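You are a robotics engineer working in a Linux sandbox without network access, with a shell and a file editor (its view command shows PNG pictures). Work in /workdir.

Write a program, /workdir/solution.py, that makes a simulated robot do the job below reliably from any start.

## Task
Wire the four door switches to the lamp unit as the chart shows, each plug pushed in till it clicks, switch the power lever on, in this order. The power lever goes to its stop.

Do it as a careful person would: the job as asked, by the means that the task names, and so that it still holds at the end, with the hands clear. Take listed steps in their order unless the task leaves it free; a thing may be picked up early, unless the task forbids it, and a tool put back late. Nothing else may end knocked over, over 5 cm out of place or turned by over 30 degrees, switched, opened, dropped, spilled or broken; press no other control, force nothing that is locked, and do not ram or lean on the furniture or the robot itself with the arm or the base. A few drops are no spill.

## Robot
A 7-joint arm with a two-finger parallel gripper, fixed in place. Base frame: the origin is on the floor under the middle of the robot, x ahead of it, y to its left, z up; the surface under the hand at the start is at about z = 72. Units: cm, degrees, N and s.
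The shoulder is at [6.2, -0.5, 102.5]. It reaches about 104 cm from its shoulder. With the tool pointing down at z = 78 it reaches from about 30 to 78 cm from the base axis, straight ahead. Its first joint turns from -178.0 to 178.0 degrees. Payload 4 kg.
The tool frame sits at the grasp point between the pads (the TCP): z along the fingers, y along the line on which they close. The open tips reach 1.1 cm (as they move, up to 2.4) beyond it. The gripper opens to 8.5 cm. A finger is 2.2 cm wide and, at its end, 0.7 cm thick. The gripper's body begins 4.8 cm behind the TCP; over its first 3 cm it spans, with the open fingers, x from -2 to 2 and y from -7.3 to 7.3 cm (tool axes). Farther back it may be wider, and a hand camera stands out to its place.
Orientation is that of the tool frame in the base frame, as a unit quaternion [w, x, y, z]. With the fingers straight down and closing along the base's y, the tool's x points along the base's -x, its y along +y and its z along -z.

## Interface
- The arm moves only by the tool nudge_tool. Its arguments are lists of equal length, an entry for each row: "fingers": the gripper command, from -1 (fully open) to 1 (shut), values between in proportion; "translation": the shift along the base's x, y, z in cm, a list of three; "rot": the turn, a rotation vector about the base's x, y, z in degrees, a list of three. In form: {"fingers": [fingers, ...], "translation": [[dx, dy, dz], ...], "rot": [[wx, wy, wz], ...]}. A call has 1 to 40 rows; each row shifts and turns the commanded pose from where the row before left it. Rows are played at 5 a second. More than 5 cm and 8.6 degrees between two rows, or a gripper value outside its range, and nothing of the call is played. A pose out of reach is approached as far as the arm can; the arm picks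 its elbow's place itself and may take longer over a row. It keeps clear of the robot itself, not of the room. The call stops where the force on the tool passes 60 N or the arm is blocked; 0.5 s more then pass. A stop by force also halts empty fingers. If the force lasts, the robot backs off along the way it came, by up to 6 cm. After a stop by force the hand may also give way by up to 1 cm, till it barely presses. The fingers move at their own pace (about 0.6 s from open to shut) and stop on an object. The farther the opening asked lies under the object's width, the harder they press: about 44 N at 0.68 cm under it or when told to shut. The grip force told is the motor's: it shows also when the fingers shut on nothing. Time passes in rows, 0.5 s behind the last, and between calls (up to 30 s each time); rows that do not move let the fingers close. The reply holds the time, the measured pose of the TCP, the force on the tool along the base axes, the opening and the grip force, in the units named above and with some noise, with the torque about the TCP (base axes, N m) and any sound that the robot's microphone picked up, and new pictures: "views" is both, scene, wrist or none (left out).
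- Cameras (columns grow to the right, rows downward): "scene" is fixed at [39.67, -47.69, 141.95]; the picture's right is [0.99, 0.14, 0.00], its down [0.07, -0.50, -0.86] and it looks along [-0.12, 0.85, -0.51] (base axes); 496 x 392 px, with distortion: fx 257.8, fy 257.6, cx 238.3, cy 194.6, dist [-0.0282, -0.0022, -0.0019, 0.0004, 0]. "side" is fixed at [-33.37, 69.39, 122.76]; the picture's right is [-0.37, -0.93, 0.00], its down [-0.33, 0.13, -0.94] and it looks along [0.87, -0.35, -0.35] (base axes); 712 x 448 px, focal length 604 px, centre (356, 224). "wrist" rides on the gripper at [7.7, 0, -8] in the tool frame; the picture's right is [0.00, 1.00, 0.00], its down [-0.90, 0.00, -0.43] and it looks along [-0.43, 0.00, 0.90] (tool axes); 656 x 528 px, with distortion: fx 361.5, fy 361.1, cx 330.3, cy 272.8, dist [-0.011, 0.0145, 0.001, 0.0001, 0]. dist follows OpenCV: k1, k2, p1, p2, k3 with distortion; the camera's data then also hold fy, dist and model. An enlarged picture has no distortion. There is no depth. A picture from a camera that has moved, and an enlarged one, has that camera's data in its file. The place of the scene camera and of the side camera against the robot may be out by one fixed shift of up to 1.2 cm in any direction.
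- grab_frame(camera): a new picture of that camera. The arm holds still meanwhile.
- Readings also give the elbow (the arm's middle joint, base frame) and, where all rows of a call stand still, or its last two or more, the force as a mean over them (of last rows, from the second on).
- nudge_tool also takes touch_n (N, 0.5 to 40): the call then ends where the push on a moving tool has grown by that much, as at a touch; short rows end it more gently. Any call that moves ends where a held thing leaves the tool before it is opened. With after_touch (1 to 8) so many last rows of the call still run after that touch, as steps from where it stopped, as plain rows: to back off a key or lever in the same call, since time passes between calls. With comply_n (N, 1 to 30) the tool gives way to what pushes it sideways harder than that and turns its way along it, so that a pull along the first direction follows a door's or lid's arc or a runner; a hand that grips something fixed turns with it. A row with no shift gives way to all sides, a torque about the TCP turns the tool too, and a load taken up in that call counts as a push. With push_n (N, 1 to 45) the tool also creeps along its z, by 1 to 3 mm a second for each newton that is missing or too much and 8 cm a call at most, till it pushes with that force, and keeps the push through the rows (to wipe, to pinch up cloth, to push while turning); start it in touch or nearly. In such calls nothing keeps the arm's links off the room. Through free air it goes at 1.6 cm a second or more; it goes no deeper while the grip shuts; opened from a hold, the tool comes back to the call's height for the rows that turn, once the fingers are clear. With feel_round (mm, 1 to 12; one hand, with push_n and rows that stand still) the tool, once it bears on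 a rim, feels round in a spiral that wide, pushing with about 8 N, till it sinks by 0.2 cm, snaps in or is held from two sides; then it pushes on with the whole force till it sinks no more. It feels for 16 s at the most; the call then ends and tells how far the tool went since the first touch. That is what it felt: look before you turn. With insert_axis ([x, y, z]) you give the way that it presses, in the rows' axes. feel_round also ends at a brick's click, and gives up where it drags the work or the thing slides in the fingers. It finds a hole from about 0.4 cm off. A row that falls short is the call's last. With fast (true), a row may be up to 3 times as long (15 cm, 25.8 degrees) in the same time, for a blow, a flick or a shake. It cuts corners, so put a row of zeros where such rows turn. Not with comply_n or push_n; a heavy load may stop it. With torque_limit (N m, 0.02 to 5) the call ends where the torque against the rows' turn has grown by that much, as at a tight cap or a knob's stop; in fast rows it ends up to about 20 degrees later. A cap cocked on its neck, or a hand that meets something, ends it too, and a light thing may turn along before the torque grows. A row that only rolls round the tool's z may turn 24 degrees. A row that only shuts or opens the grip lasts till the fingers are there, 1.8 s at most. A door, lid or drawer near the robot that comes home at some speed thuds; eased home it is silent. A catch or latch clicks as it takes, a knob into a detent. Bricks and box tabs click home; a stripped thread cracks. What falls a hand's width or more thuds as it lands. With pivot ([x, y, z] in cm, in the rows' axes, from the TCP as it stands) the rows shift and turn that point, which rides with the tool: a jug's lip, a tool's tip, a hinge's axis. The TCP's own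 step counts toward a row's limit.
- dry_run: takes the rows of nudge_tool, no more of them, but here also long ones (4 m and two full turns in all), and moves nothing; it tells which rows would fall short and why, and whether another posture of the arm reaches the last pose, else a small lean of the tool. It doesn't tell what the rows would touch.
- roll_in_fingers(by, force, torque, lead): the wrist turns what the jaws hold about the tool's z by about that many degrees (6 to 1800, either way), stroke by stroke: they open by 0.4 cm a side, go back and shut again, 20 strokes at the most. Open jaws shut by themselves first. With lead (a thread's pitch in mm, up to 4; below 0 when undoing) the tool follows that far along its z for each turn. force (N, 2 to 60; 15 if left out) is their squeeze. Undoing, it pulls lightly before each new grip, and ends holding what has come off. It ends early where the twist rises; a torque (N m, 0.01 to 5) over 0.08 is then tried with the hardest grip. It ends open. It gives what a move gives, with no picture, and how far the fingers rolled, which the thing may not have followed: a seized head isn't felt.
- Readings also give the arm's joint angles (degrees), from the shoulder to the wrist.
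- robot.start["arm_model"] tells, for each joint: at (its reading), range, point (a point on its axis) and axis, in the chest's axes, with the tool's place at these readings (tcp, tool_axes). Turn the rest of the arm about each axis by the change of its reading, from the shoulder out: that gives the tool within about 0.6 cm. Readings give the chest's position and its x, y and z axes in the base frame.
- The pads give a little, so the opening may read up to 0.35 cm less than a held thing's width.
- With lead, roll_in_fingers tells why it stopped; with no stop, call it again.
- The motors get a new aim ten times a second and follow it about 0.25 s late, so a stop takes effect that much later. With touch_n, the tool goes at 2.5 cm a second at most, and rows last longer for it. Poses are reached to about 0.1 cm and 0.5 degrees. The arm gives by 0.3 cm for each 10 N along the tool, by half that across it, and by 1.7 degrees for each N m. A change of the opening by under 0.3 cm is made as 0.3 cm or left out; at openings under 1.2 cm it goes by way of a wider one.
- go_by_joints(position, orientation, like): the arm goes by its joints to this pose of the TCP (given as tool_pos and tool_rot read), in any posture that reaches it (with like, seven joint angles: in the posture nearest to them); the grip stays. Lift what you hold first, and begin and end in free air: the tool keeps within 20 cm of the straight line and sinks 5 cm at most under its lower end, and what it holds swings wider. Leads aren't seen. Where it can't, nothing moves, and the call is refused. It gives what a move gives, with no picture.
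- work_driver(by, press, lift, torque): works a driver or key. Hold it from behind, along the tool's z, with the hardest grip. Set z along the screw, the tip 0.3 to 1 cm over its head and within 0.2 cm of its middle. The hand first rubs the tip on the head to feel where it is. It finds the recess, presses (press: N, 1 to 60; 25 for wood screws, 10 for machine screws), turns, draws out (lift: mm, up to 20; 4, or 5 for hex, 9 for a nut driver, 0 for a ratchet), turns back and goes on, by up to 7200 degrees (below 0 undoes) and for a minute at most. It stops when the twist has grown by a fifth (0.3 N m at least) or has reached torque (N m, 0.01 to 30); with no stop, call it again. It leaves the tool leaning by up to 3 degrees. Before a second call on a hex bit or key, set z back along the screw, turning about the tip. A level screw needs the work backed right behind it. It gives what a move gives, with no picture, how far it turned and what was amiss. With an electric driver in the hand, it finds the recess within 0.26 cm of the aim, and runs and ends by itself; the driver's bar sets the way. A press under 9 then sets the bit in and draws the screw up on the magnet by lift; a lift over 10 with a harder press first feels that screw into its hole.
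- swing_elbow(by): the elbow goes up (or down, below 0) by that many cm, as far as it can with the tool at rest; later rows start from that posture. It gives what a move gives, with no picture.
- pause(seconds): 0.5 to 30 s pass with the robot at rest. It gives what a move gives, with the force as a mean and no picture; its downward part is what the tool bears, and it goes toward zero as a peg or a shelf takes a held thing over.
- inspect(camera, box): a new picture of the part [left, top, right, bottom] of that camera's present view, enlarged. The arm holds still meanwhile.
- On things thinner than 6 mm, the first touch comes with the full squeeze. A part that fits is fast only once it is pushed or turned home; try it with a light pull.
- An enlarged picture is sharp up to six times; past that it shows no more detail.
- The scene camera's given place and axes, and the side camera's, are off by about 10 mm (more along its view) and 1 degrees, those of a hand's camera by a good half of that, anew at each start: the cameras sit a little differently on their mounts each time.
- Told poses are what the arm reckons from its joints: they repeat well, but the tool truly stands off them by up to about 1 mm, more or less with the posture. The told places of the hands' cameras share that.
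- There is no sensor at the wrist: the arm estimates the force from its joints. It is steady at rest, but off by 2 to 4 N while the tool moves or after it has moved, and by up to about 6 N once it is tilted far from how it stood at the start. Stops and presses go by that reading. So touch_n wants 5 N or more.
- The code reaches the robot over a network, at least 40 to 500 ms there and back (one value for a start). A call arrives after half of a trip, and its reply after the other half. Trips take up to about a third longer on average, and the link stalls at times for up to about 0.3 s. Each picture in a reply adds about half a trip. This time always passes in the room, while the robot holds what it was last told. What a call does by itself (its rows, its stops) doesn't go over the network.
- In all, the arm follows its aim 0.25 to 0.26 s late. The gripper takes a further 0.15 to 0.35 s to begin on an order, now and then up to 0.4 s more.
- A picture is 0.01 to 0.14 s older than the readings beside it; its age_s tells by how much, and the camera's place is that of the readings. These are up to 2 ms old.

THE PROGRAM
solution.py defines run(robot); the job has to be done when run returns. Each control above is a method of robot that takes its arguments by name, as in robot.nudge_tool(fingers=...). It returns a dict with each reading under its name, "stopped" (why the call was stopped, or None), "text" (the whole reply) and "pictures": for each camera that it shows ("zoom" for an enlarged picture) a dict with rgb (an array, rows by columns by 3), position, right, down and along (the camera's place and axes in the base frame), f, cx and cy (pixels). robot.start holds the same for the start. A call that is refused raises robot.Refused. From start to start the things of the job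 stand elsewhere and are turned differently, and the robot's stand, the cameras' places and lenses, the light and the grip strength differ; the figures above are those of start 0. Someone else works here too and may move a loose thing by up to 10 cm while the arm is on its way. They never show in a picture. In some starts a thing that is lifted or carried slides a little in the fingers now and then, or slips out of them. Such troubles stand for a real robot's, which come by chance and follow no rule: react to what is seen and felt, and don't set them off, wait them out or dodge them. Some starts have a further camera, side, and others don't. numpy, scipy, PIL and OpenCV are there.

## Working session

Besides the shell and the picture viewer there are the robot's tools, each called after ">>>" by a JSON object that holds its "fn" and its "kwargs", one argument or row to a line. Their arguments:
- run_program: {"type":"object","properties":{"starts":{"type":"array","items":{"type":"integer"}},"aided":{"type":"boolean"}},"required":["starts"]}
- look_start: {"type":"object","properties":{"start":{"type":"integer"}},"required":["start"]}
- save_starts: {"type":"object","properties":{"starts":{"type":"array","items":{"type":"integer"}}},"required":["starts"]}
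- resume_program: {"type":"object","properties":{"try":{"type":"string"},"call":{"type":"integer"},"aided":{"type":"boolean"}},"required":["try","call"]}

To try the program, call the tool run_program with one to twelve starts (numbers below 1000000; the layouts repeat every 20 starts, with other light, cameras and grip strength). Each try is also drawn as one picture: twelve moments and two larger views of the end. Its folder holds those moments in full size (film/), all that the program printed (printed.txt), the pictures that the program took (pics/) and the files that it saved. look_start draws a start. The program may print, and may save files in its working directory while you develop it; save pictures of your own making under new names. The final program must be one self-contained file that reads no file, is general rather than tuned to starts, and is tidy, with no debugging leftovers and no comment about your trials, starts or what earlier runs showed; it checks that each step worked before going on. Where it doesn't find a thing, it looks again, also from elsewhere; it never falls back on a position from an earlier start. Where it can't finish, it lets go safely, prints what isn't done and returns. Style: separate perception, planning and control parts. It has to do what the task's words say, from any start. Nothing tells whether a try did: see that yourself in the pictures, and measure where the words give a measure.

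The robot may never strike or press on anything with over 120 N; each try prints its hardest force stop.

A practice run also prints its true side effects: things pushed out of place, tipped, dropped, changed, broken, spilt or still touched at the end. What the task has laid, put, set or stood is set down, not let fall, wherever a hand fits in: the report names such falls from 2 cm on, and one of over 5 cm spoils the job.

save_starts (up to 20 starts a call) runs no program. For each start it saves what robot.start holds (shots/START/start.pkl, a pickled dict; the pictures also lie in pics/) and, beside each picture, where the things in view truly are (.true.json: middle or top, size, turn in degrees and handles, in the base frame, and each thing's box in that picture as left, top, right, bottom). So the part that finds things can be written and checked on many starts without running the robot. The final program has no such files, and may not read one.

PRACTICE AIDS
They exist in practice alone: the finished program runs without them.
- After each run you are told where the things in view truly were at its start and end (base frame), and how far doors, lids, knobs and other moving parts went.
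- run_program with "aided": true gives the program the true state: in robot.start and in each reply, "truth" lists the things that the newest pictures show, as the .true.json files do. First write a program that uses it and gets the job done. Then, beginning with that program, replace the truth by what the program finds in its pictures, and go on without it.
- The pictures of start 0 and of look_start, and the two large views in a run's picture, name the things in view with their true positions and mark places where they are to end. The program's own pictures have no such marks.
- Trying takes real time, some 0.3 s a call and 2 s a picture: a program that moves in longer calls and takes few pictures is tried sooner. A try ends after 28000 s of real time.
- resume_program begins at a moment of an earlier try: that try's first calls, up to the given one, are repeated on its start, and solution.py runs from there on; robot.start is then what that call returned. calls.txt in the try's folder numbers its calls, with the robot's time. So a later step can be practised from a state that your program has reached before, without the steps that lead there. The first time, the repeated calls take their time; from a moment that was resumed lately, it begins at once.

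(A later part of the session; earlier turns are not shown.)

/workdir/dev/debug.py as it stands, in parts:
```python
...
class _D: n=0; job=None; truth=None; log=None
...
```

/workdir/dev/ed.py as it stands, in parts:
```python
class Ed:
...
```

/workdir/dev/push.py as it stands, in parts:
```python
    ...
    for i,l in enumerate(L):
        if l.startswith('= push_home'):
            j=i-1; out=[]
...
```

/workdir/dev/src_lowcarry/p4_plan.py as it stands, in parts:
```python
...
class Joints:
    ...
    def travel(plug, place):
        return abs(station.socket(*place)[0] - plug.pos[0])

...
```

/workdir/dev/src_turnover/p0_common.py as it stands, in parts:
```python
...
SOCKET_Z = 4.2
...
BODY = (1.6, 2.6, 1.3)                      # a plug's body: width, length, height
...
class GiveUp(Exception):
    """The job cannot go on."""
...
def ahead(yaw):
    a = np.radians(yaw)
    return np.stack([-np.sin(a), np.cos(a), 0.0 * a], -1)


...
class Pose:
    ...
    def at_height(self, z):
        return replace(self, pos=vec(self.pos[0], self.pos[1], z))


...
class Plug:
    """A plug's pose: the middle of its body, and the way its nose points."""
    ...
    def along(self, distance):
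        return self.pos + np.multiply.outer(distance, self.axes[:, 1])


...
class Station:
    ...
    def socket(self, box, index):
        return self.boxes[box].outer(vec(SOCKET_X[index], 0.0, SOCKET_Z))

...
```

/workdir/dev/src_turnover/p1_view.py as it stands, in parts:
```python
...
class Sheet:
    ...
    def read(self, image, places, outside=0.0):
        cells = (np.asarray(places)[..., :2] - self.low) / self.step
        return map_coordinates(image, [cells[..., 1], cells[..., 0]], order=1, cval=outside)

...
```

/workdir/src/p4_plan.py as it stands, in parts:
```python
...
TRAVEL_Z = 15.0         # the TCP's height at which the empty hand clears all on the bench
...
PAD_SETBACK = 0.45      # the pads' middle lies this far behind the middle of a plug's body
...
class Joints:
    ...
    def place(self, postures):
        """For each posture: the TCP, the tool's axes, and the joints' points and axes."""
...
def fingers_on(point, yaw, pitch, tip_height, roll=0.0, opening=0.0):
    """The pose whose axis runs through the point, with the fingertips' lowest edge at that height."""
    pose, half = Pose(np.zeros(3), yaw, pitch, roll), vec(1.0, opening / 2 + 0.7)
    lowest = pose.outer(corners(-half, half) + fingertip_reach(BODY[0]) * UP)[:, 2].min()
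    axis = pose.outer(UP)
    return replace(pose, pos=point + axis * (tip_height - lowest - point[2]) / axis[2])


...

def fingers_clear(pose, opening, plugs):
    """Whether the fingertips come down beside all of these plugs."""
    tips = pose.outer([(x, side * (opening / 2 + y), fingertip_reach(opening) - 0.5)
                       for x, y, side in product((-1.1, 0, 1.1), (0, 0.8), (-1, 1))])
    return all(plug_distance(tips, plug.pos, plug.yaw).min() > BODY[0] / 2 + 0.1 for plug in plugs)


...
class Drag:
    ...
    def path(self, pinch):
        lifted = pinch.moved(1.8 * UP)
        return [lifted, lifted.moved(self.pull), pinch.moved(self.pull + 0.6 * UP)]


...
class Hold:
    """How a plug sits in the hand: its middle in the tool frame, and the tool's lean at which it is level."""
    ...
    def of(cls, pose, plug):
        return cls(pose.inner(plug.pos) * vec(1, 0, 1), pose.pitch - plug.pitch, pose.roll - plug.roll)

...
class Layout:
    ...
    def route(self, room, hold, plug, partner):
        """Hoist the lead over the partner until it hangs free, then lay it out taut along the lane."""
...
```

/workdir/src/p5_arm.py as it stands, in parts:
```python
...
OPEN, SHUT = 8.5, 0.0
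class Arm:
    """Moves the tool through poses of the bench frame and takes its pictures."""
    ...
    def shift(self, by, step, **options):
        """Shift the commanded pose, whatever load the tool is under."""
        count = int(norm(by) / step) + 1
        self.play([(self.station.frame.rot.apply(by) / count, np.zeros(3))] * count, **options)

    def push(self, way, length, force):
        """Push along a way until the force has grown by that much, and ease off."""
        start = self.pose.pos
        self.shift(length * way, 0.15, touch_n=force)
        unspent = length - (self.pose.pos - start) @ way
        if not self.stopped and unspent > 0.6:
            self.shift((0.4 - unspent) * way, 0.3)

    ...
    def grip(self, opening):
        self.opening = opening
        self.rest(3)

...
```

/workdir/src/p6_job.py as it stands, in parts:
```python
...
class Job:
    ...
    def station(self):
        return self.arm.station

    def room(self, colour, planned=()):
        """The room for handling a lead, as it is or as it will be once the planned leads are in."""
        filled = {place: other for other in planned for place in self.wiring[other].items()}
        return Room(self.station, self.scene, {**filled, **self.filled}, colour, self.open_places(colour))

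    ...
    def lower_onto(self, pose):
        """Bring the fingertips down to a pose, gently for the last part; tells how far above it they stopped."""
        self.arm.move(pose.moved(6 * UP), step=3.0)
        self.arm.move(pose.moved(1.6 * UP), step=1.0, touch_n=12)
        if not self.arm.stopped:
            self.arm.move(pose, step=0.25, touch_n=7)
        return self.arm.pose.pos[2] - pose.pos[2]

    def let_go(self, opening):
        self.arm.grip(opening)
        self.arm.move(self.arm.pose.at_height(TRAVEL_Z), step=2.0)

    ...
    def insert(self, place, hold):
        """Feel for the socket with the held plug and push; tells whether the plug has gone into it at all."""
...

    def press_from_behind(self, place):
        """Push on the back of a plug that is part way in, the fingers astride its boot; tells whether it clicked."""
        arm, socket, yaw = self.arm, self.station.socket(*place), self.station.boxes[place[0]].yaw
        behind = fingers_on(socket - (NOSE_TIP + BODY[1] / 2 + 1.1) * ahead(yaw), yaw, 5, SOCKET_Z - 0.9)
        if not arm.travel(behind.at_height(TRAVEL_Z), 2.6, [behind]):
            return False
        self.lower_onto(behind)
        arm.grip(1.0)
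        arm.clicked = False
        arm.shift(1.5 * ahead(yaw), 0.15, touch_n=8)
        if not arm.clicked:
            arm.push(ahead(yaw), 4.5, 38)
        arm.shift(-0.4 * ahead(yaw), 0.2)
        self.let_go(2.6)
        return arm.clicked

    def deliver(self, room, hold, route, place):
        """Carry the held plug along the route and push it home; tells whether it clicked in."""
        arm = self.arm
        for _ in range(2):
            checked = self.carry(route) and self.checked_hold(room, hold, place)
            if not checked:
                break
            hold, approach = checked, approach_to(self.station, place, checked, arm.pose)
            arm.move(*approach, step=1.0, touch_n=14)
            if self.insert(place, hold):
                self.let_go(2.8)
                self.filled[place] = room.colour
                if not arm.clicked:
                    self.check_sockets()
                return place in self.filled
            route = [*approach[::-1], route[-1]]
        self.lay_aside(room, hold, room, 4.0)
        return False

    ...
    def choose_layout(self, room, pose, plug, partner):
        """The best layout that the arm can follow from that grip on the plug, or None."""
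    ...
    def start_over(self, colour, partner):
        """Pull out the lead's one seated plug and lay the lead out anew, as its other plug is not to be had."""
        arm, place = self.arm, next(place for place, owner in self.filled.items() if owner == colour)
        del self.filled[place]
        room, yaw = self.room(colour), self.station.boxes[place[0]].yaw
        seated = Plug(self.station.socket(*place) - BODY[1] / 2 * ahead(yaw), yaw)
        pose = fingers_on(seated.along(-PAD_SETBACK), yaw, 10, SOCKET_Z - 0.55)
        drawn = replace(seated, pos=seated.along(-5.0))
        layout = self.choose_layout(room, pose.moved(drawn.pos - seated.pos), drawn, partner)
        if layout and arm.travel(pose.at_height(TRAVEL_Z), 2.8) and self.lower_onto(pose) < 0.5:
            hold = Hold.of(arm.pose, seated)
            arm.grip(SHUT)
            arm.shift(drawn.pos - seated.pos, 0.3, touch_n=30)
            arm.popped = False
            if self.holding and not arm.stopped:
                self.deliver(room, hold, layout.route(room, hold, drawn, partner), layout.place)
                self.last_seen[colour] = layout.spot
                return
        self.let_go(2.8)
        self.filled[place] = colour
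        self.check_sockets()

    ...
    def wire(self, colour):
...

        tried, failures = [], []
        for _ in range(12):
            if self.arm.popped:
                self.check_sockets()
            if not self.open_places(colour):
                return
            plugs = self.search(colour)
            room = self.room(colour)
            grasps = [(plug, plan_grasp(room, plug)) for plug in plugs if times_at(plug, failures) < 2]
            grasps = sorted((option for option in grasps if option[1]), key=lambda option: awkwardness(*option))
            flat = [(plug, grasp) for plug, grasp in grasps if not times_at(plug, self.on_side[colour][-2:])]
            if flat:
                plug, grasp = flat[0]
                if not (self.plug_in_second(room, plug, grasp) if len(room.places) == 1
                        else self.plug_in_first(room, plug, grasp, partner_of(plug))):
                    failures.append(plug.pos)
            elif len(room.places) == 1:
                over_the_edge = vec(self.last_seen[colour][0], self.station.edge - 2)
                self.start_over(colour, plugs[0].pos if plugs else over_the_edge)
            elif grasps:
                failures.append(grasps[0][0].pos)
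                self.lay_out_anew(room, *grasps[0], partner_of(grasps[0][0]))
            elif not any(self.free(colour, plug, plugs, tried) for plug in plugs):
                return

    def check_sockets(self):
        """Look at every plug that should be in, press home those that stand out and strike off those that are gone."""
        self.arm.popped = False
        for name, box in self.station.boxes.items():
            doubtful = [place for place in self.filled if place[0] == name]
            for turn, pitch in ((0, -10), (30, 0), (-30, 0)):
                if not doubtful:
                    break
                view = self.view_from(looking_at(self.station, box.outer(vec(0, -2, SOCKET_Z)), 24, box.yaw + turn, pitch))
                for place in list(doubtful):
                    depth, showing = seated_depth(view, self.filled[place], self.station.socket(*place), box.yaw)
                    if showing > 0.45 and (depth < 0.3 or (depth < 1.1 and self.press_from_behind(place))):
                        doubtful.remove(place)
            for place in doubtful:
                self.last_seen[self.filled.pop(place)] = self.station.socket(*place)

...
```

```bash
cd /workdir; cat dev/debug.py; cat dev/e4.py; cat dev/sl.sh; cat dev/summ.py; ls runs | tail -8; python3 dev/summ.py 037_start62 | head -12 | cut -c1-260
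```

```text
# ---------------- development logging ----------------
import pickle as _pk, time as _time, traceback as _tb
np.set_printoptions(suppress=True,precision=2,linewidth=200)
_KNOWN=('t:','tool_pos','tool_rot','ft_force','moment','grip_w','grasp_f','joint angles','elbow','joints allow','chest','mean force','stops so')
class _D: n=0; job=None; truth=None; log=None
def _L(*a): print(*a,file=_D.log,flush=True)
def _tp(c=None):
    st=_D.job.station; out=''
    for t in _D.truth or []:
        if t['name'].endswith('plug') and (c is None or t['name'].startswith(c)):
            yaw=wrap(t['yaw']-st.frame.yaw); p=st.frame.inner(t['centre'])-0.6*ahead(yaw); out+=f" {t['name'][0]}{p} {yaw:.0f}/{t['tilt']}h{t['foot_top_z'][1]-t['foot_top_z'][0]:.1f}"
    return out
def _ST(st): return st and dict(frame=(st.frame.origin,st.frame.yaw),boxes={k:(b.origin,b.yaw) for k,b in st.boxes.items()},edge=st.edge,mount=st.mount,tint=st.tint)
class _Rec:
    def __init__(s,r): s.r=r; s.start=r.start; s.Refused=r.Refused
    def __getattr__(s,name):
        f=getattr(s.r,name)
        def call(**kw):
            try: o=f(**kw)
            except s.Refused as e: _L('  REFUSED',name,e); raise
            if name=='dry_run':
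                if 'would fall short' in o: _L('! DRY',o['text'][18:70].replace(' ','_'))
                return o
            _D.n+=1
            if o.get('truth'): _D.truth=o['truth']
            arm=_D.job.arm
            if o.get('pictures'): _pk.dump((o,arm.reading['text'],{k:v for k,v in arm.reading.items() if k!='pictures'},_ST(arm.station)),open(f'c{_D.n:03d}.pkl','wb'))
            extra=[l[:60].replace('the force on the tool changed by as much as','TOUCH') for l in o['text'].split('\n') if not l.startswith(_KNOWN)] if name!='inspect' else ''
            opt={k:v for k,v in kw.items() if k in('touch_n','push_n','feel_round','views')}
            if 'tool_pos' in o and arm.station:
                old=arm.reading; arm.reading=o; p=arm.pose; F=arm.force; arm.reading=old
                _L(f"  {_D.n} t{o['t']} {name[:5]}{len(kw.get('fingers',[]))} {p.pos} y{p.yaw:.0f} p{p.pitch:.1f} r{p.roll:.0f} F{np.round(F).astype(int)} w{o['grip_width']} g{o['grasp_force']:.0f} q{' '.join(str(round(q)) for q in o['joint angles'])}",opt or '',extra or '')
            else: _L('  ',_D.n,name,extra)
            return o
        return call
def _short(x):
    if isinstance(x,Plug): return f'Plug({x.pos} y{x.yaw:.0f} p{x.pitch:.1f} r{x.roll:.0f} m{x.match:.2f})'
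    if isinstance(x,Pose): return f'Pose({x.pos} y{x.yaw:.0f} p{x.pitch:.0f} r{x.roll:.0f})'
    if isinstance(x,Grasp): return f'Grasp({_short(x.pose)} o{x.opening})'
    if isinstance(x,Hold): return f'Hold({x.offset} p{x.pitch:.1f} r{x.roll:.0f})'
    if isinstance(x,Room): return x.colour
    if isinstance(x,Layout): return f'Layout({x.spot[:2]} t{x.twist})'
    if isinstance(x,Drag): return f'Drag({x.point} y{x.yaw:.0f} by {x.pull})'
    if isinstance(x,(list,tuple)): return '['+', '.join(map(_short,x[:4]))+']'
    if isinstance(x,np.ndarray): return str(x) if x.size<5 else f'arr{x.shape}'
    if isinstance(x,(float,np.floating)): return f'{x:.2f}'
    if isinstance(x,(str,int,bool,type(None),np.bool_)): return str(x)
    return ''
def _trace(owner,name,before=False):
    f=owner[name] if isinstance(owner,dict) else getattr(owner,name)
    def g(*a,**k):
        if before: _L('>',name,*[_short(x) for x in a])
        r=f(*a,**k); c=next((getattr(x,'colour',x) for x in a if isinstance(x,Room) or isinstance(x,str) and x in COLOURS),None)
        _L('=',name,_short(r),('| true'+_tp(c)) if c and _D.truth else ''); return r
    if isinstance(owner,dict): owner[name]=g
    else: setattr(owner,name,g)
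for _n in ('search','checked_hold','insert','lower_onto','pick','press_from_behind','check_sockets','choose_layout'): _trace(Job,_n)
for _n in ('move_aside','plug_in','start_over','drag','put_down','lay_aside','lay_out_anew','carry'): _trace(Job,_n,True)
for _n in ('plan_grasp','plan_drag','refine_plug','between_fingers','locate_cord','calibrate','seated_depth','lever_lean','held_plug'): _trace(globals(),_n)
_carry=Job.carry
def _c(s,route):
    z=[p.pos[2] for p in route]
    if max(z)>40 and _D.truth:
        k=int(np.argmax(z[9:]))+9; k=12 if len(route)>20 else k
        s.arm.move(*route[:k],step=2.0,touch_n=14)
        if not s.arm.stopped:
            s.arm.robot.grab_frame(camera='scene')
            T=sorted([t for t in _D.truth if t['name'].endswith('plug') and s.station.frame.inner(t['centre'])[2]>6],key=lambda t:t['centre'][2])
            _L('! TOP',f'r{s.arm.pose.roll:.0f}',*[f"{t['name'][0]}:{wrap(2*(t['yaw']-s.station.frame.yaw-s.arm.pose.yaw))/2:.0f}/{t['tilt']}" for t in T])
            route=route[k:]
    return _carry(s,route)
Job.carry=_c
_prep=Arm.prepare
def _p(s,path):
    r=_prep(s,path)
    if not r: _L('! NOPOSTURE')
    return r
Arm.prepare=_p
_init=Job.__init__
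def _i(s,r): _D.job=s; _init(s,r)
Job.__init__=_i
_run=run
def run(robot):
    _D.log=open('log.txt','w'); t=_time.time()
    try: _run(_Rec(robot))
    except Exception: _L(_tb.format_exc()); raise
    finally: print('real',round(_time.time()-t),'cpu',round(_time.process_time()))

def _resume(robot,run,n,filled=None):
    d=_pk.load(open(f'/workdir/runs/{run}/c{n:03d}.pkl','rb')); st=d[3]
    robot.start=dict(robot.start); robot.start.setdefault('pictures',{}).setdefault('wrist',d[0]['pictures'].get('wrist'))
    job=Job(robot); job.arm.station=Station(Frame(*st['frame']),{k:Frame(*v) for k,v in st['boxes'].items()},st['edge'],st['mount'],st.get('tint',np.ones(3)))
    job.arm.opening=0 if robot.start['grasp_force']>5 else min(8.5,robot.start['grip_width']); job.arm.look()
    job.wiring={'green':{'door':0,'lamp':1},'red':{'door':1,'lamp':3},'white':{'door':2,'lamp':0},'yellow':{'door':3,'lamp':2}}
    job.scene=Scene.empty(job.station); job.filled=dict(filled or {}); return job
def _ins(self,place,hold):
    arm, yaw = self.arm, self.station.boxes[place[0]].yaw
    for sideways, up in self.AIMS:
        ready = before_socket(self.station, place, hold, 0.5).moved(sideways * ahead(yaw - 90) + up * UP)
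        arm.settle(ready); arm.clicked = False
        arm.shift(2.2 * ahead(yaw), 0.12, touch_n=11)
        if arm.advance(ready, yaw) > 0.83: return True
        arm.shift(-(arm.advance(ready, yaw) + 0.2) * ahead(yaw), 0.2)
    return False
Job.insert=_ins
#!/bin/bash
# sl.sh RUN A B
sed -n "/^ \+$2 /,/^ \+$3 /p" /workdir/runs/$1/log.txt | sed 's/ q[-0-9 ]*/ /; s/  */ /g; s/stopped in row \([0-9]*\): the force on the tool changed.*/TOUCH\1/' | grep -v "^= plan_grasp\|^= seated" | cut -c1-${4:-170}
import sys,re
# compact summary: the traced calls only, one short line each; stops and sounds appended
last=[None,0]
def show(l):
    key=re.sub(r'@\d+|^\d+ t\d+|\(\[.*?\)','',l)
    if key==last[0] and 'OK' not in l: last[1]+=1; return
    if last[1]: print('   x',last[1]+1)
    last[:]=key,0; print(l.replace(' search',''))
for run in sys.argv[1:]:
    print('#####',run); line=''; n=t=''; probes=0
    for l in open(f'/workdir/runs/{run}/log.txt'):
        l=l.rstrip()
        m=re.match(r"  (\d+) t([\d.]+)",l)
        if m:
            n,t=m[1],m[2]; probes+="'touch_n': 11" in l
            for k,s in (('pop','POP'),('out of reach','REACH'),('thud','THUD'),('passed 60','F60'),('blocked','BLOCK'),('left the','LEFT')):
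                if k in l: line+=f' {s}@{n}'
            if 'go_by' in l: line+=f' J@{n}'
            continue
        if l.startswith('Traceback') or l.startswith('  File') or 'Error' in l: print(l); continue
        if not l or l[0] not in '>=!': continue
        l=re.sub(r'\| true.*','',l); l=re.sub(r'\s+',' ',l); l=re.sub(r'(\d\.\d)\d',r'\1',l).replace('[ ','[').replace(' ]',']')
        w=l.split()
        if l[0]=='!' : line+=' '+l
        elif w[1] in('search',): show(line); line=f'{n} t{float(t):.0f} '+' '.join(w[1:]).replace('Plug','').replace(' p0.0 r0','').replace(' 0.6]',']')
        elif l[0]=='>' and w[1] in('plug_in',): line+=' '+w[2]+' IN'+''.join(re.findall(r'\[(door|lamp), (\d)\]',l)[0])
        elif l[0]=='>' and w[1] in('drag',): line+=' '+' '.join(w[2:])
        elif l[0]=='>' and w[1] in('lay_aside','lay_out_anew','put_down','move_aside','start_over'): line+=f' {w[1]}@{n}'
        elif l[0]=='=' and w[2:] and w[2] in('None','False') and w[1] not in('start_over','move_aside','lay_aside','lay_out_anew','put_down','drag','between_fingers','check_sockets'): line+=f' {w[1]}:NO@{n}'
        elif w[1]=='choose_layout': line+=' '+' '.join(w[2:]).replace('Layout','L')
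        elif l[0]=='=' and w[1]=='plug_in': line+=' OK'
        elif l[0]=='=' and w[1] in('check_sockets','press_from_behind','nose_is_held') or w[1:3]==['between_fingers','True']: line+=f' {w[1]}@{n}'
        elif w[1]=='plan_grasp' and not ' r0)' in l: line+=' roll'+re.search(r' r(\S+)\)',l)[1]
        elif w[1]=='held_plug' and max(abs(float(re.search(' '+k+r'(\S+)',l[12:])[1])) for k in 'pr')>3: line+=' held'+re.search(r' (p\S+ r\S+)',l[12:])[1].replace(' ','')
        if w[1]=='insert' and probes>1: line+=f' probes{probes}'
        if w[1]!='push': probes=0
    show(line)
035_start62
035_start64
035_start65
035_start73
035_start75
036_start62
037_start62
037_start78
##### 037_start62
 J@3 ! DRY row_2,_3,_4,_5_(row_2:_joint_7_at_its_end_(1_is_at_t J@14 move_aside@33 lay_aside@39 put_down@40
46 t112 [([-20.5 -4.3] y116 m0.9), ([-29.8 -7.2] y100 m0.8)] roll-14 move_aside@46 lay_aside@52 LEFT@53 carry:NO@54 put_down@54
58 t142 [([-26.6 -4.5] y84 m0.9), ([-28.7 -7.3] y80 m0.9)] roll-8
60 t147 [([11.2 -11.7] y-80 m0.9), ([10.6 -7.2] y-80 m0.9)] L([11.0 -11.] t0) white INdoor2 ! TOP r-15 w:-15/3 w:-1/90 J@84 BLOCK@91 press_from_behind:NO@94 BLOCK@103 press_from_behind:NO@106 BLOCK@115 press_from_behind:NO@118 check_sockets@118 plug_in:NO@118
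130 t346 [([6.3 -10.5] y-100 m0.9), ([-21.4 -1.8] y0 m0.6)] J@133 L([-35. -11.] t0) white INlamp0 ! TOP r18 w:-6/10 w:0/85 J@153 press_from_behind:NO@165 press_from_behind:NO@177 press_from_behind:NO@189 check_sockets@189 plug_in:NO@189
201 t573 [([-31.7 -12.9] y60 m0.8), ([-5.2 -1.8] y0 m0.7)] L([3.0 -11.] t0) white INdoor2 between_fingers@203 ! TOP r-12 w:13/26 w:-2/93 heldp2.6r-5 J@223 BLOCK@230 press_from_behind:NO@233 press_from_behind:NO@245 press_from_behind:NO@257 check_sockets@257 pl
269 t771 [([-2.9 -10.3] y-64 m0.9), ([-21.2 -1.8] y0 m0.6)] L([-27. -12.] t0) white INlamp0 carry:NO@278 lay_aside@278 put_down@279 plug_in:NO@283
285 t865 [([-8.6 -6.9] y-76 m0.9), ([-11.8 5.5] y-148 m0.7)] plan_grasp:NO@285 L([11.0 -11.] t0) white INdoor2 ! TOP r-26 w:-37/24 w:-1/89 heldp3.8r-0 press_from_behind@314 check_sockets@314 OK
316 t984 [([4.2 -11.1] y-56 m0.9)] white INlamp0 heldp-4.5r-1 press_from_behind:NO@343 press_from_behind:NO@355 press_from_behind:NO@367 check_sockets@369 plug_in:NO@369
375 t1106 [([-5.2 -1.8] y0 m0.7)] white INlamp0 pick:NO@377 plug_in:NO@377
   x 2Traceback (most recent call last):
  File "/workdir/dev/summ.py", line 25, in <module>
    elif w[1] in('search',): show(line); line=f'{n} t{float(t):.0f} '+' '.join(w[1:]).replace('Plug','').replace(' p0.0 r0','').replace(' 0.6]',']')
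                             ~~~~^^^^^^
  File "/workdir/dev/summ.py", line 8, in show
    last[:]=key,0; print(l.replace(' search',''))
                   ~~~~~^^^^^^^^^^^^^^^^^^^^^^^^^
BrokenPipeError: [Errno 32] Broken pipe
```

```bash
cd /workdir; sed -n "/^ \+77 /,/^ \+108 /p" runs/037_start62/log.txt | sed 's/ q[-0-9 ]*/ /; s/  */ /g' | cut -c1-230; du -sh runs/037*; df -h . | tail -1
```

```text
 77 t228.5 nudge19 [-19.97 -2.46 6.46] y-0 p6.4 r1 F[0 0 0] w1.59 g27 {'touch_n': 11} ['stopped in row 17: the force on the tool changed by as much ']
 78 t230.2 nudge3 [-19.94 -2.45 6.47] y0 p6.4 r1 F[1 1 0] w2.81 g0 
 79 t232.1 nudge5 [-19.93 -2.46 14.98] y-0 p6.6 r1 F[0 1 1] w2.81 g0 
 80 t233.8 nudge4 [-21.98 -2.18 18.15] y0 p-9.9 r0 F[0 0 0] w8.53 g0 
 81 t234.7 nudge1 [-21.99 -2.2 18.12] y0 p-9.9 r0 F[0 1 0] w8.53 g0 {'views': 'wrist'} 
= seated_depth [0.50, 0.92] | true w[ 6.15 -10.52 0.42] -101/90h1.3 w[-20.08 -1.75 4.02] 0/90h1.4
 82 t236.2 nudge1 [-21.99 -2.2 18.13] y0 p-9.9 r0 F[0 1 0] w8.53 g0 
 83 t238.1 nudge6 [-10.74 -9.99 36.04] y-0 p0.1 r0 F[-1 2 -1] w8.53 g0 
 84 t239.5 go_by0 [-10.78 -9.89 36.01] y-0 p-0.1 r0 F[-1 2 0] w8.53 g0 
 85 t241.8 nudge7 [-19.92 -5.09 14.95] y0 p4.9 r-0 F[0 2 0] w2.67 g0 
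 86 t242.9 nudge2 [-19.97 -5.13 11.88] y0 p4.9 r-0 F[2 1 1] w2.67 g0 
 87 t245.5 nudge5 [-19.91 -5.06 7.4 ] y0 p5.2 r0 F[1 1 0] w2.67 g0 {'touch_n': 12} 
 88 t247.6 nudge7 [-20.05 -5.01 5.79] y0 p5.2 r0 F[0 0 0] w2.67 g0 {'touch_n': 7} 
= lower_onto -0.02 
 89 t249.3 nudge3 [-20.06 -5. 5.78] y0 p4.8 r-0 F[-1 0 -1] w0.92 g0 
 90 t251.9 nudge11 [-20.14 -4.38 5.68] y0 p4.5 r-0 F[ 0 -2 0] w0.97 g1 {'touch_n': 8} ['stopped in row 10: the force on the tool changed by as much ']
 91 t259.3 nudge31 [-20.36 -4.14 5.54] y-1 p-1.9 r1 F[ 0 -2 2] w0.92 g0 {'touch_n': 38} ['stopped in row 31: the arm was blocked (hand on something ou']
 92 t260.6 nudge3 [-20.3 -4.41 5.57] y-1 p-1.6 r1 F[ 1 2 -1] w0.92 g0 
 93 t262.2 nudge3 [-20.3 -4.41 5.49] y-1 p-1.6 r1 F[ 0 2 -1] w2.65 g0 
 94 t263.9 nudge5 [-20.39 -4.41 15.09] y-1 p-1.6 r1 F[ 0 1 -1] w2.65 g0 
= press_from_behind False 
 95 t266.0 nudge6 [-20.6 -4.24 17.82] y30 p0.1 r0 F[0 1 0] w8.48 g0 
 96 t266.9 nudge1 [-20.61 -4.25 17.79] y30 p0.1 r0 F[0 1 0] w8.48 g0 {'views': 'wrist'} 
= seated_depth [0.57, 0.91] | true w[ 6.15 -10.52 0.42] -101/90h1.3 w[-20.24 -1.75 3.92] -1/92h1.5
 97 t269.1 nudge6 [-20.06 -5.11 14.97] y0 p4.7 r-0 F[ 1 1 -1] w2.59 g0 
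 98 t270.4 nudge2 [-19.9 -5.08 11.77] y0 p5.0 r-0 F[ 1 0 -1] w2.59 g0 
 99 t273.0 nudge5 [-19.96 -5.06 7.42] y0 p5.0 r-0 F[1 2 0] w2.59 g0 {'touch_n': 12} 
 100 t275.1 nudge7 [-19.95 -5.08 5.86] y-0 p4.9 r0 F[0 0 0] w2.59 g0 {'touch_n': 7} 
= lower_onto 0.05 
 101 t276.8 nudge3 [-19.94 -5.08 5.85] y-0 p4.9 r0 F[0 0 0] w1.0 g0 
 102 t279.5 nudge11 [-19.98 -4.36 5.76] y-0 p4.5 r0 F[ 0 -1 0] w1.0 g0 {'touch_n': 8} ['stopped in row 11: the force on the tool changed by as much ']
 103 t287.4 nudge31 [-20.31 -4.13 5.66] y-2 p-1.9 r1 F[ 2 -3 3] w0.57 g1 {'touch_n': 38} ['stopped in row 31: the arm was blocked; the commanded pose i']
 104 t289.2 nudge3 [-20.32 -4.41 5.56] y-1 p-1.6 r1 F[1 1 1] w1.05 g0 
 105 t290.9 nudge3 [-20.32 -4.41 5.56] y-1 p-1.6 r1 F[1 1 1] w2.65 g0 
 106 t292.6 nudge5 [-20.33 -4.45 15.06] y-1 p-1.6 r1 F[0 0 1] w2.65 g0 
= press_from_behind False 
 107 t294.5 nudge5 [-23.32 -4.21 17.78] y-30 p0.2 r0 F[-1 1 0] w8.53 g0 
 108 t295.4 nudge1 [-23.32 -4.22 17.78] y-30 p0.2 r0 F[-1 1 0] w8.53 g0 {'views': 'wrist'} 
1.3G	runs/037_start62
1.3G	runs/037_start78
/dev/vda        252G  8.4G   73G  11% /
```

```bash
cd /workdir; sed -n 88,95p runs/037_start62/calls.txt | cut -c1-400; ls runs/037_start62 | grep -v "^c[0-9]" ; sed -n "/^ \+305 /,/^ \+315 /p" runs/037_start62/log.txt | sed 's/ q[-0-9 ]*/ /; s/  */ /g' | cut -c1-200; for r in 62 78; do grep -c "press_from_behind True" runs/037_start$r/log.txt;  grep -c "press_from_behind False" runs/037_start$r/log.txt; done; sed -n "/^ \+155 /,/^ \+166 /p" runs/037_start62/log.txt | sed 's/ q[-0-9 ]*/ /; s/  */ /g' | cut -c1-200
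```

```text
88 159.5 s nudge_tool
89 161.6 s nudge_tool
90 163.3 s nudge_tool
91 186.1 s nudge_tool
92 189.2 s nudge_tool
93 189.4 s grab_frame
94 214.3 s nudge_tool
95 215.2 s nudge_tool
calls.txt
film
film.png
log.txt
pics
printed.txt
solution.py
 305 t958.8 nudge4 [-20. -5.11 14.97] y0 p5.0 r0 F[1 2 1] w2.65 g0 
 306 t959.9 nudge2 [-19.98 -5.03 11.83] y0 p5.0 r0 F[1 2 0] w2.65 g0 
 307 t962.3 nudge5 [-19.98 -5.04 7.36] y-0 p5.3 r-0 F[ 1 2 -1] w2.65 g0 {'touch_n': 12} 
 308 t964.4 nudge7 [-20. -5.01 5.88] y0 p4.6 r-0 F[ 0 2 -1] w2.65 g0 {'touch_n': 7} 
= lower_onto 0.07 
 309 t966.1 nudge3 [-19.97 -5.01 5.89] y0 p4.6 r-0 F[ 0 2 -1] w1.05 g0 
 310 t968.6 nudge11 [-19.92 -4.37 5.78] y0 p4.3 r0 F[1 0 0] w1.05 g0 {'touch_n': 8} ['stopped in row 9: the force on the tool changed by as much a']
 311 t975.6 nudge31 [-20. -3.63 5.75] y-0 p-1.1 r1 F[ 1 -6 2] w1.43 g0 {'touch_n': 38} ['heard: snap', 'stopped in row 31: the force on the tool changed by as much ']
 312 t977.1 nudge3 [-20.02 -3.86 5.71] y-0 p-0.9 r1 F[1 2 0] w1.05 g0 
 313 t978.8 nudge3 [-20.02 -3.88 5.68] y-1 p-0.9 r1 F[1 0 0] w2.65 g0 
 314 t980.5 nudge5 [-20.04 -3.9 14.99] y-1 p-0.8 r1 F[ 1 1 -2] w2.65 g0 
= press_from_behind True 
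= check_sockets None 
= plug_in True | true w[-20.16 -1.25 4.02] 0/90h1.4 w[ 4.94 -10.41 0.62] 128/74h2.3
 315 t982.9 nudge8 [ 4.42 -10.86 23.5 ] y0 p-10.1 r0 F[0 1 0] w8.53 g0 
8
108
1
97
 155 t477.4 nudge1 [ 0.04 -2.16 18.03] y0 p-9.9 r-0 F[0 1 1] w8.53 g0 {'views': 'wrist'} 
= seated_depth [0.50, 0.93] | true w[-6.08 -1.72 4.02] 0/91h1.4 w[-31.62 -12.98 1.02] 62/61h3.3
 156 t479.3 nudge4 [-6.03 -5.04 15.04] y0 p4.8 r0 F[ 0 2 -1] w2.57 g0 
 157 t480.4 nudge2 [-5.96 -5.05 11.76] y0 p5.2 r-0 F[1 2 0] w2.57 g0 
 158 t482.9 nudge5 [-5.95 -4.98 7.43] y-0 p5.2 r-0 F[0 1 0] w2.57 g0 {'touch_n': 12} 
 159 t484.9 nudge7 [-6.09 -5.08 5.81] y0 p4.5 r0 F[0 1 0] w2.57 g0 {'touch_n': 7} 
= lower_onto 0.00 
 160 t486.6 nudge3 [-6.09 -5.08 5.82] y0 p4.5 r0 F[0 1 0] w0.92 g0 
 161 t489.4 nudge11 [-6.04 -4.35 5.72] y-0 p4.5 r0 F[ 1 -1 0] w0.92 g0 {'touch_n': 8} ['stopped in row 10: the force on the tool changed by as much ']
 162 t494.2 nudge31 [-6.13 -4.16 5.51] y-1 p0.9 r1 F[ 0 -3 3] w0.92 g0 {'touch_n': 38} ['stopped in row 21: the force on the tool changed by as much ']
 163 t495.5 nudge3 [-6.07 -4.4 5.47] y-1 p1.1 r1 F[1 1 0] w0.92 g0 
 164 t497.4 nudge3 [-6.07 -4.4 5.47] y-1 p1.1 r1 F[1 1 0] w2.65 g0 
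 165 t499.1 nudge5 [-6.11 -4.44 15.08] y-1 p1.1 r1 F[ 0 0 -1] w2.65 g0 
= press_from_behind False 
 166 t501.2 nudge6 [ 1.35 -4.3 17.77] y30 p-0.1 r0 F[ 0 1 -2] w8.53 g0 
```

```bash
cd /workdir; rm -f runs/037_start*/c*.pkl; rm -rf runs/037_start*/pics; cp -r src dev/src_before_regrip; cat dev/ed.py; awk 'length>120{print FILENAME":"FNR": "length}' src/*.py
python3 - <<'E'
import sys; sys.path.insert(0,'dev')
from ed import Ed
e=Ed('src/p6_job.py')
s=open('src/p6_job.py').read()
a=s.index('    def press_from_behind'); b=s.index('    def deliver')
s=s[:a]+'''    def grip_in_socket(self, plug):
        """Grip a plug that sticks in a socket. Returns the hold, or None."""
        pose = grasp_in_socket(plug)
        if self.arm.travel(pose.at_height(TRAVEL_Z), 2.8, [pose]) and self.lower_onto(pose) < 0.5:
            self.arm.grip(SHUT)
            if self.holding:
                return Hold.of(self.arm.pose, plug)
        return None

    def push_home(self, place, short):
        """Take a fresh grip on a plug that is that far short of home and push; tells whether it clicked."""
        plug = plug_in_socket(self.station, place, short)
        self.arm.clicked = False
        if self.grip_in_socket(plug):
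            self.arm.push(ahead(plug.yaw), 4.0, 36)
        self.let_go(2.8)
        return self.arm.clicked

'''+s[b:]
a=s.index('        room, yaw = self.room(colour), self.station.boxes[place[0]].yaw\n        seated'); b=s.index('        self.let_go(2.8)\n        self.filled[place] = colour')
s=s[:a]+'''        room = self.room(colour)
        seated, drawn = (plug_in_socket(self.station, place, short) for short in (0.0, 5.0))
        layout = self.choose_layout(room, grasp_in_socket(drawn), drawn, partner)
        hold = layout and self.grip_in_socket(seated)
        if hold:
            arm.shift(drawn.pos - seated.pos, 0.3, touch_n=30)
            arm.popped = False
            if self.holding and not arm.stopped:
                self.deliver(room, hold, layout.route(room, hold, drawn, partner), layout.place)
                self.last_seen[colour] = layout.spot
                return
'''+s[b:]
s=s.replace('self.press_from_behind(place)','self.push_home(place, depth)')
open('src/p6_job.py','w').write(s)
s=open('src/p4_plan.py').read()
s=s.replace('''def fingers_clear(''','''def plug_in_socket(station, place, short):
    """The pose of a plug that is that far short of being home in a socket."""
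    yaw = station.boxes[place[0]].yaw
    return Plug(station.socket(*place) - (BODY[1] / 2 + short) * ahead(yaw), yaw)


def grasp_in_socket(plug):
    return fingers_on(plug.along(-PAD_SETBACK), plug.yaw, 10, SOCKET_Z - 0.55)


def fingers_clear(''',1)
open('src/p4_plan.py','w').write(s)
s=open('dev/debug.py').read()
s=s.replace("'press_from_behind'","'push_home'")
a=s.index('_carry=Job.carry'); b=s.index('_prep=Arm.prepare')
s=s[:a]+s[b:]
s=s.replace("            _D.n+=1\n","            _D.n+=1\n            if _D.n==_D.cap: raise GiveUp('call cap')\n").replace("class _D: n=0;","class _D: cap=1200; n=0;")
open('dev/debug.py','w').write(s)
s=open('dev/summ.py').read().replace('press_from_behind','push_home'); open('dev/summ.py','w').write(s)
E
echo '_D.cap=190' >> dev/e4.py; dev/build.sh e4
```

```text
class Ed:
    def __init__(s,p): s.p='/workdir/'+p; s.s=open(s.p).read()
    def sub(s,a,b):
        assert s.s.count(a)==1,(s.s.count(a),a); s.s=s.s.replace(a,b); open(s.p,'w').write(s.s)
    def between(s,a,b,new):
        i=s.s.index(a); j=s.s.index(b,i) if b else len(s.s); s.s=s.s[:i]+new+s.s[j:]; open(s.p,'w').write(s.s)
src/p4_plan.py:198: 126
src/p4_plan.py:409: 121
src/p4_plan.py:432: 131
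src/p5_arm.py:122: 121
src/p5_arm.py:145: 122
src/p6_job.py:397: 123
2159 solution.py
```

>>> {"fn": "run_program", "kwargs": {
  "starts": [62,78],
  "aided": true
}}

```text
start 62: the program ran to its end; ended at 616 s after 239 calls; force stops 0; side effects: none; picture: runs/038_start62/film.png
truly, at the start (base frame, cm): green test lead middle [70.7, 26.6, 72.2]; green plug middle [80.2, 32.8, 72.6], turned -58.0 degrees; green plug middle [82.6, 28.8, 72.6], turned -58.0 degrees; red test lead middle [46.9, 38.1, 72.2]; red plug middle [36.7, 42.8, 72.6], turned 67.0 degrees; red plug middle [38.5, 47.0, 72.6], turned 67.0 degrees; white test lead middle [48.8, 27.6, 72.2]; white plug middle [59.5, 22.3, 72.6], turned -127.0 degrees; white plug middle [56.7, 18.7, 72.6], turned -127.0 degrees; yellow test lead middle [26.5, 55.3, 72.2]; yellow plug middle [31.5, 66.1, 72.6], turned -36.0 degrees; yellow plug middle [35.3, 63.4, 72.6], turned -36.0 degrees; power lever middle [57.6, 37.4, 81.1], turned to -22.0 degrees (shut -22.0, open 22.0)
truly, at the end (base frame, cm): green test lead middle [70.7, 26.6, 72.2]; green plug middle [80.2, 32.8, 72.6], turned -58.0 degrees; green plug middle [82.6, 28.8, 72.6], turned -58.0 degrees; red test lead middle [44.1, 36.0, 74.1]; red plug middle [39.1, 51.8, 76.2], turned -45.0 degrees; red plug middle [60.3, 30.6, 76.2], turned -45.0 degrees; white test lead middle [45.1, 40.1, 73.6]; white plug middle [51.8, 39.1, 76.2], turned -45.0 degrees; white plug middle [41.9, 49.0, 76.2], turned -45.0 degrees; yellow test lead middle [40.5, 30.2, 72.4]; yellow plug middle [43.5, 44.8, 72.8], turned -36.0 degrees; yellow plug middle [55.1, 22.1, 72.6], turned -113.0 degrees; power lever middle [57.6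, 37.4, 81.1], turned to -22.0 degrees (shut -22.0, open 22.0); round mirror knob middle [19.4, 59.8, 72.8], turned -45.0 degrees; wiring chart middle [72.3, 63.8, 85.3], turned -43.0 degrees; green unlock button middle [14.8, 63.6, 73.0], turned -51.0 degrees
truly, parts that move: power lever turns from -22 (shut) to 22 (open) degrees: -22 at the start, -22 to -22 on the way, -22 at the end
Stopped: call cap
Not done: the yellow lead is not plugged in at both ends.
Not done: the green lead is not plugged in at both ends.
Not done: the power is not switched on.
real 472 cpu 42

start 78: the program ran to its end; ended at 604 s after 253 calls; force stops 0; side effects: none; picture: runs/038_start78/film.png
truly, at the start (base frame, cm): green test lead middle [58.3, 31.4, 72.2]; green plug middle [68.3, 37.9, 72.6], turned -68.0 degrees; green plug middle [70.0, 33.7, 72.6], turned -68.0 degrees; red test lead middle [29.3, 44.4, 72.2]; red plug middle [17.4, 45.3, 72.6], turned 75.0 degrees; red plug middle [18.6, 49.7, 72.6], turned 75.0 degrees; white test lead middle [28.1, 37.4, 72.2]; white plug middle [40.0, 36.8, 72.6], turned -104.0 degrees; white plug middle [38.9, 32.4, 72.6], turned -104.0 degrees; yellow test lead middle [31.3, 67.2, 72.3]; yellow plug middle [38.9, 68.5, 72.6], turned -44.0 degrees; yellow plug middle [42.2, 65.3, 72.6], turned -44.0 degrees; power lever middle [47.0, 40.9, 81.1], turned to -22.0 degrees (shut -22.0, open 22.0)
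truly, at the end (base frame, cm): green test lead middle [58.3, 31.4, 72.2]; green plug middle [68.3, 37.9, 72.6], turned -68.0 degrees; green plug middle [70.0, 33.7, 72.6], turned -68.0 degrees; red test lead middle [33.6, 39.4, 73.9]; red plug middle [28.5, 55.3, 76.2], turned -45.0 degrees; red plug middle [49.7, 34.1, 76.2], turned -45.0 degrees; white test lead middle [34.7, 43.4, 73.6]; white plug middle [41.2, 42.6, 76.2], turned -45.0 degrees; white plug middle [31.3, 52.5, 76.2], turned -45.0 degrees; yellow test lead middle [16.7, 57.5, 72.3]; yellow plug middle [22.0, 66.0, 72.6], turned 4.0 degrees; yellow plug middle [23.9, 62.8, 72.6], turned 10.0 degrees; power lever middle [47.0, 40.9, 81.1], turned to -22.0 degrees (shut -22.0, open 22.0); round mirror knob middle [8.9, 63.3, 72.8], turned -45.0 degrees; green unlock button middle [4.3, 67.2, 73.0], turned -51.0 degrees; white guide frame middle [9.6, 74.6, 74.1], turned -47.0 degrees
truly, parts that move: power lever turns from -22 (shut) to 22 (open) degrees: -22 at the start, -22 to -22 on the way, -22 at the end
Stopped: call cap
Not done: the yellow lead is not plugged in at both ends.
Not done: the green lead is not plugged in at both ends.
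Not done: the power is not switched on.
real 410 cpu 56
```

```bash
cd /workdir; python3 dev/summ.py 038_start62 038_start78 | cut -c1-260; dev/sl.sh 038_start62 76 92
```

```text
##### 038_start62
 J@3 ! DRY row_2,_3,_4,_5_(row_2:_joint_7_at_its_end_(1_is_at_t J@14 move_aside@33 lay_aside@39 put_down@40
46 t116 [([-20.5 -4.2] y112 m0.9), ([-29.8 -7.1] y100 m0.8)] roll-14 move_aside@46 lay_aside@52 put_down@53
59 t151 [([-30.2 -7.2] y72 m0.9), ([-35.6 -5.7] y100 m0.9)]
61 t156 [([11.2 -11.7] y-80 m0.9), ([10.6 -7.2] y-84 m0.9)] L([11.0 -11.] t0) white INdoor2 push_home@86 check_sockets@86 OK
88 t262 [([6.3 -10.5] y-100 m0.9)] white INlamp0 push_home@112 check_sockets@114 OK
116 t327 [([-30.2 -7.2] y72 m0.9), ([-35.6 -5.7] y100 m0.9)] L([7.0 -11.] t0) red INdoor1 heldp3.8r-1 push_home@145 check_sockets@145 OK
147 t452 [([2.5 -11.7] y-60 m0.9)] red INlamp3 push_home@172 check_sockets@174 OK
176 t515 [([-34.7 4.1] y8 m0.8), ([-39.2 3.3] y8 m0.8)] roll-14 L([13.0 -11.] t0) yellow INdoor3 heldp3.4r-1
##### 038_start78
 J@3 J@14 J@21 J@36
40 t121 [([-0.9 -9.8] y-56 m0.9), ([-3.1 -5.9] y-60 m0.9)] L([11. -11.] t0) white INdoor2 push_home@68 check_sockets@68 OK
70 t229 [([6.1 -10.6] y-104 m0.9)] white INlamp0 push_home@93 check_sockets@95 OK J@98
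100 t314 [([-24.3 -15.4] y120 m0.9), ([-26.5 -11.3] y120 m0.9)] ! DRY row_3,_4,_5,_6,_7,_8,_9,_10,_11,_12,_13,_14,_15,_16_ J@103 L([7. -11.] t0) red INdoor1 push_home@131 check_sockets@131 OK
133 t458 [([2.2 -10.7] y-72 m0.9)] red INlamp3 push_home@158 check_sockets@160 OK
164 t525 [([-21.3 15.3] y4 m0.8), ([-25.9 15.1] y4 m0.8)] plan_grasp:NO@164 plan_grasp:NO@164 yellow Drag([-38.2 8.0 0.] y177 by [1.3 -3.7 0.]) J@169 locate_cord:NO@171
173 t559 [([-25.9 15.3] y0 m0.8), ([-21.3 15.3] y0 m0.8)] plan_grasp:NO@173 plan_grasp:NO@173 yellow Drag([-33.9 6.8 0.] y121 by [-0. -21. 0.])
188 t595 [([-31.9 1.0] y56 m0.9), ([-35.5 1.8] y48 m0.8)] plan_grasp:NO@188 plan_grasp:NO@188
 76 t238.2 nudge5 [-20.06 -2.64 15. ] y0 p10.7 r0 F[-1 2 -1] w2.81 g0 
 77 t239.9 nudge4 [-21.87 -2.21 18.03] y-0 p-9.9 r0 F[-1 1 0] w8.53 g0 
 78 t240.8 nudge1 [-21.9 -2.19 18.07] y-0 p-10.0 r0 F[-1 1 0] w8.53 g0 {'views': 'wrist'} 
 79 t242.7 nudge4 [-19.99 -2.57 15.02] y0 p9.6 r-0 F[ 1 2 -1] w2.75 g0 
 80 t243.6 nudge1 [-19.96 -2.64 12.2 ] y0 p10.1 r0 F[0 1 1] w2.75 g0 
 81 t246.0 nudge5 [-19.94 -2.63 7.76] y-0 p10.1 r0 F[0 1 0] w2.75 g0 {'touch_n': 12} 
 82 t248.1 nudge7 [-20.06 -2.58 6.26] y0 p10.1 r0 F[0 1 0] w2.75 g0 {'touch_n': 7} 
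= lower_onto 0.05 
 83 t249.8 nudge3 [-20.03 -2.57 6.28] y-0 p10.1 r0 F[1 1 0] w1.59 g27 
 84 t255.3 nudge27 [-20.02 -1.37 6.15] y-0 p7.4 r-0 F[ 2 -3 2] w1.59 g27 {'touch_n': 36} ['heard: snap', 'TOUCH23
 85 t257.2 nudge3 [-20.02 -1.37 6.15] y-0 p7.4 r-0 F[1 1 0] w2.81 g0 
 86 t258.9 nudge5 [-20.07 -1.34 14.99] y0 p7.4 r-0 F[ 0 2 -2] w2.81 g0 
= push_home True 
= check_sockets None 
= plug_in True | true w[ 6.16 -10.53 0.47] -101/90h1.3 w[-20.15 -1.27 4.07] 0/90h1.4
 87 t261.3 nudge8 [ 4.46 -10.89 23.48] y-0 p-9.9 r-0 F[0 0 0] w8.53 g0 
 88 t262.2 nudge1 [ 4.44 -10.88 23.47] y-0 p-9.9 r-0 F[0 0 0] w8.53 g0 {'views': 'wrist'} 
= search [Plug([ 6.32 -10.58 0.65] y-100 p0.0 r0 m0.98)] | true w[ 6.16 -10.53 0.47] -101/90h1.3 w[-20.15 -1.27 4.07] 0/90h1.4
> plug_in white Plug([ 6.32 -10.58 0.65] y-100 p0.0 r0 m0.98) Grasp(Pose([ 5.52 -10.44 2.71] y-100 p10 r0) o3.0) [lamp, 0] 
 89 t267.4 nudge16 [ 5.51 -10.42 15.01] y-100 p9.9 r0 F[ 0 2 -1] w3.05 g0 
 90 t268.3 nudge1 [ 5.5 -10.42 15.05] y-100 p10.0 r0 F[ 0 2 -1] w3.05 g0 {'views': 'wrist'} 
= refine_plug Plug([ 6.26 -10.6 0.65] y-102 p0.0 r0 m0.97) | true w[ 6.16 -10.53 0.47] -101/90h1.3 w[-20.15 -1.27 4.07] 0/90h1.4
= between_fingers False | true w[ 6.16 -10.53 0.47] -101/90h1.3 w[-20.15 -1.27 4.07] 0/90h1.4
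 91 t270.4 nudge3 [ 5.47 -10.43 8.73] y-101 p10.1 r-0 F[ 1 0 -1] w3.05 g0 
 92 t272.8 nudge5 [ 5.47 -10.4 4.37] y-102 p9.9 r0 F[1 2 0] w3.05 g0 {'touch_n': 12} 
```

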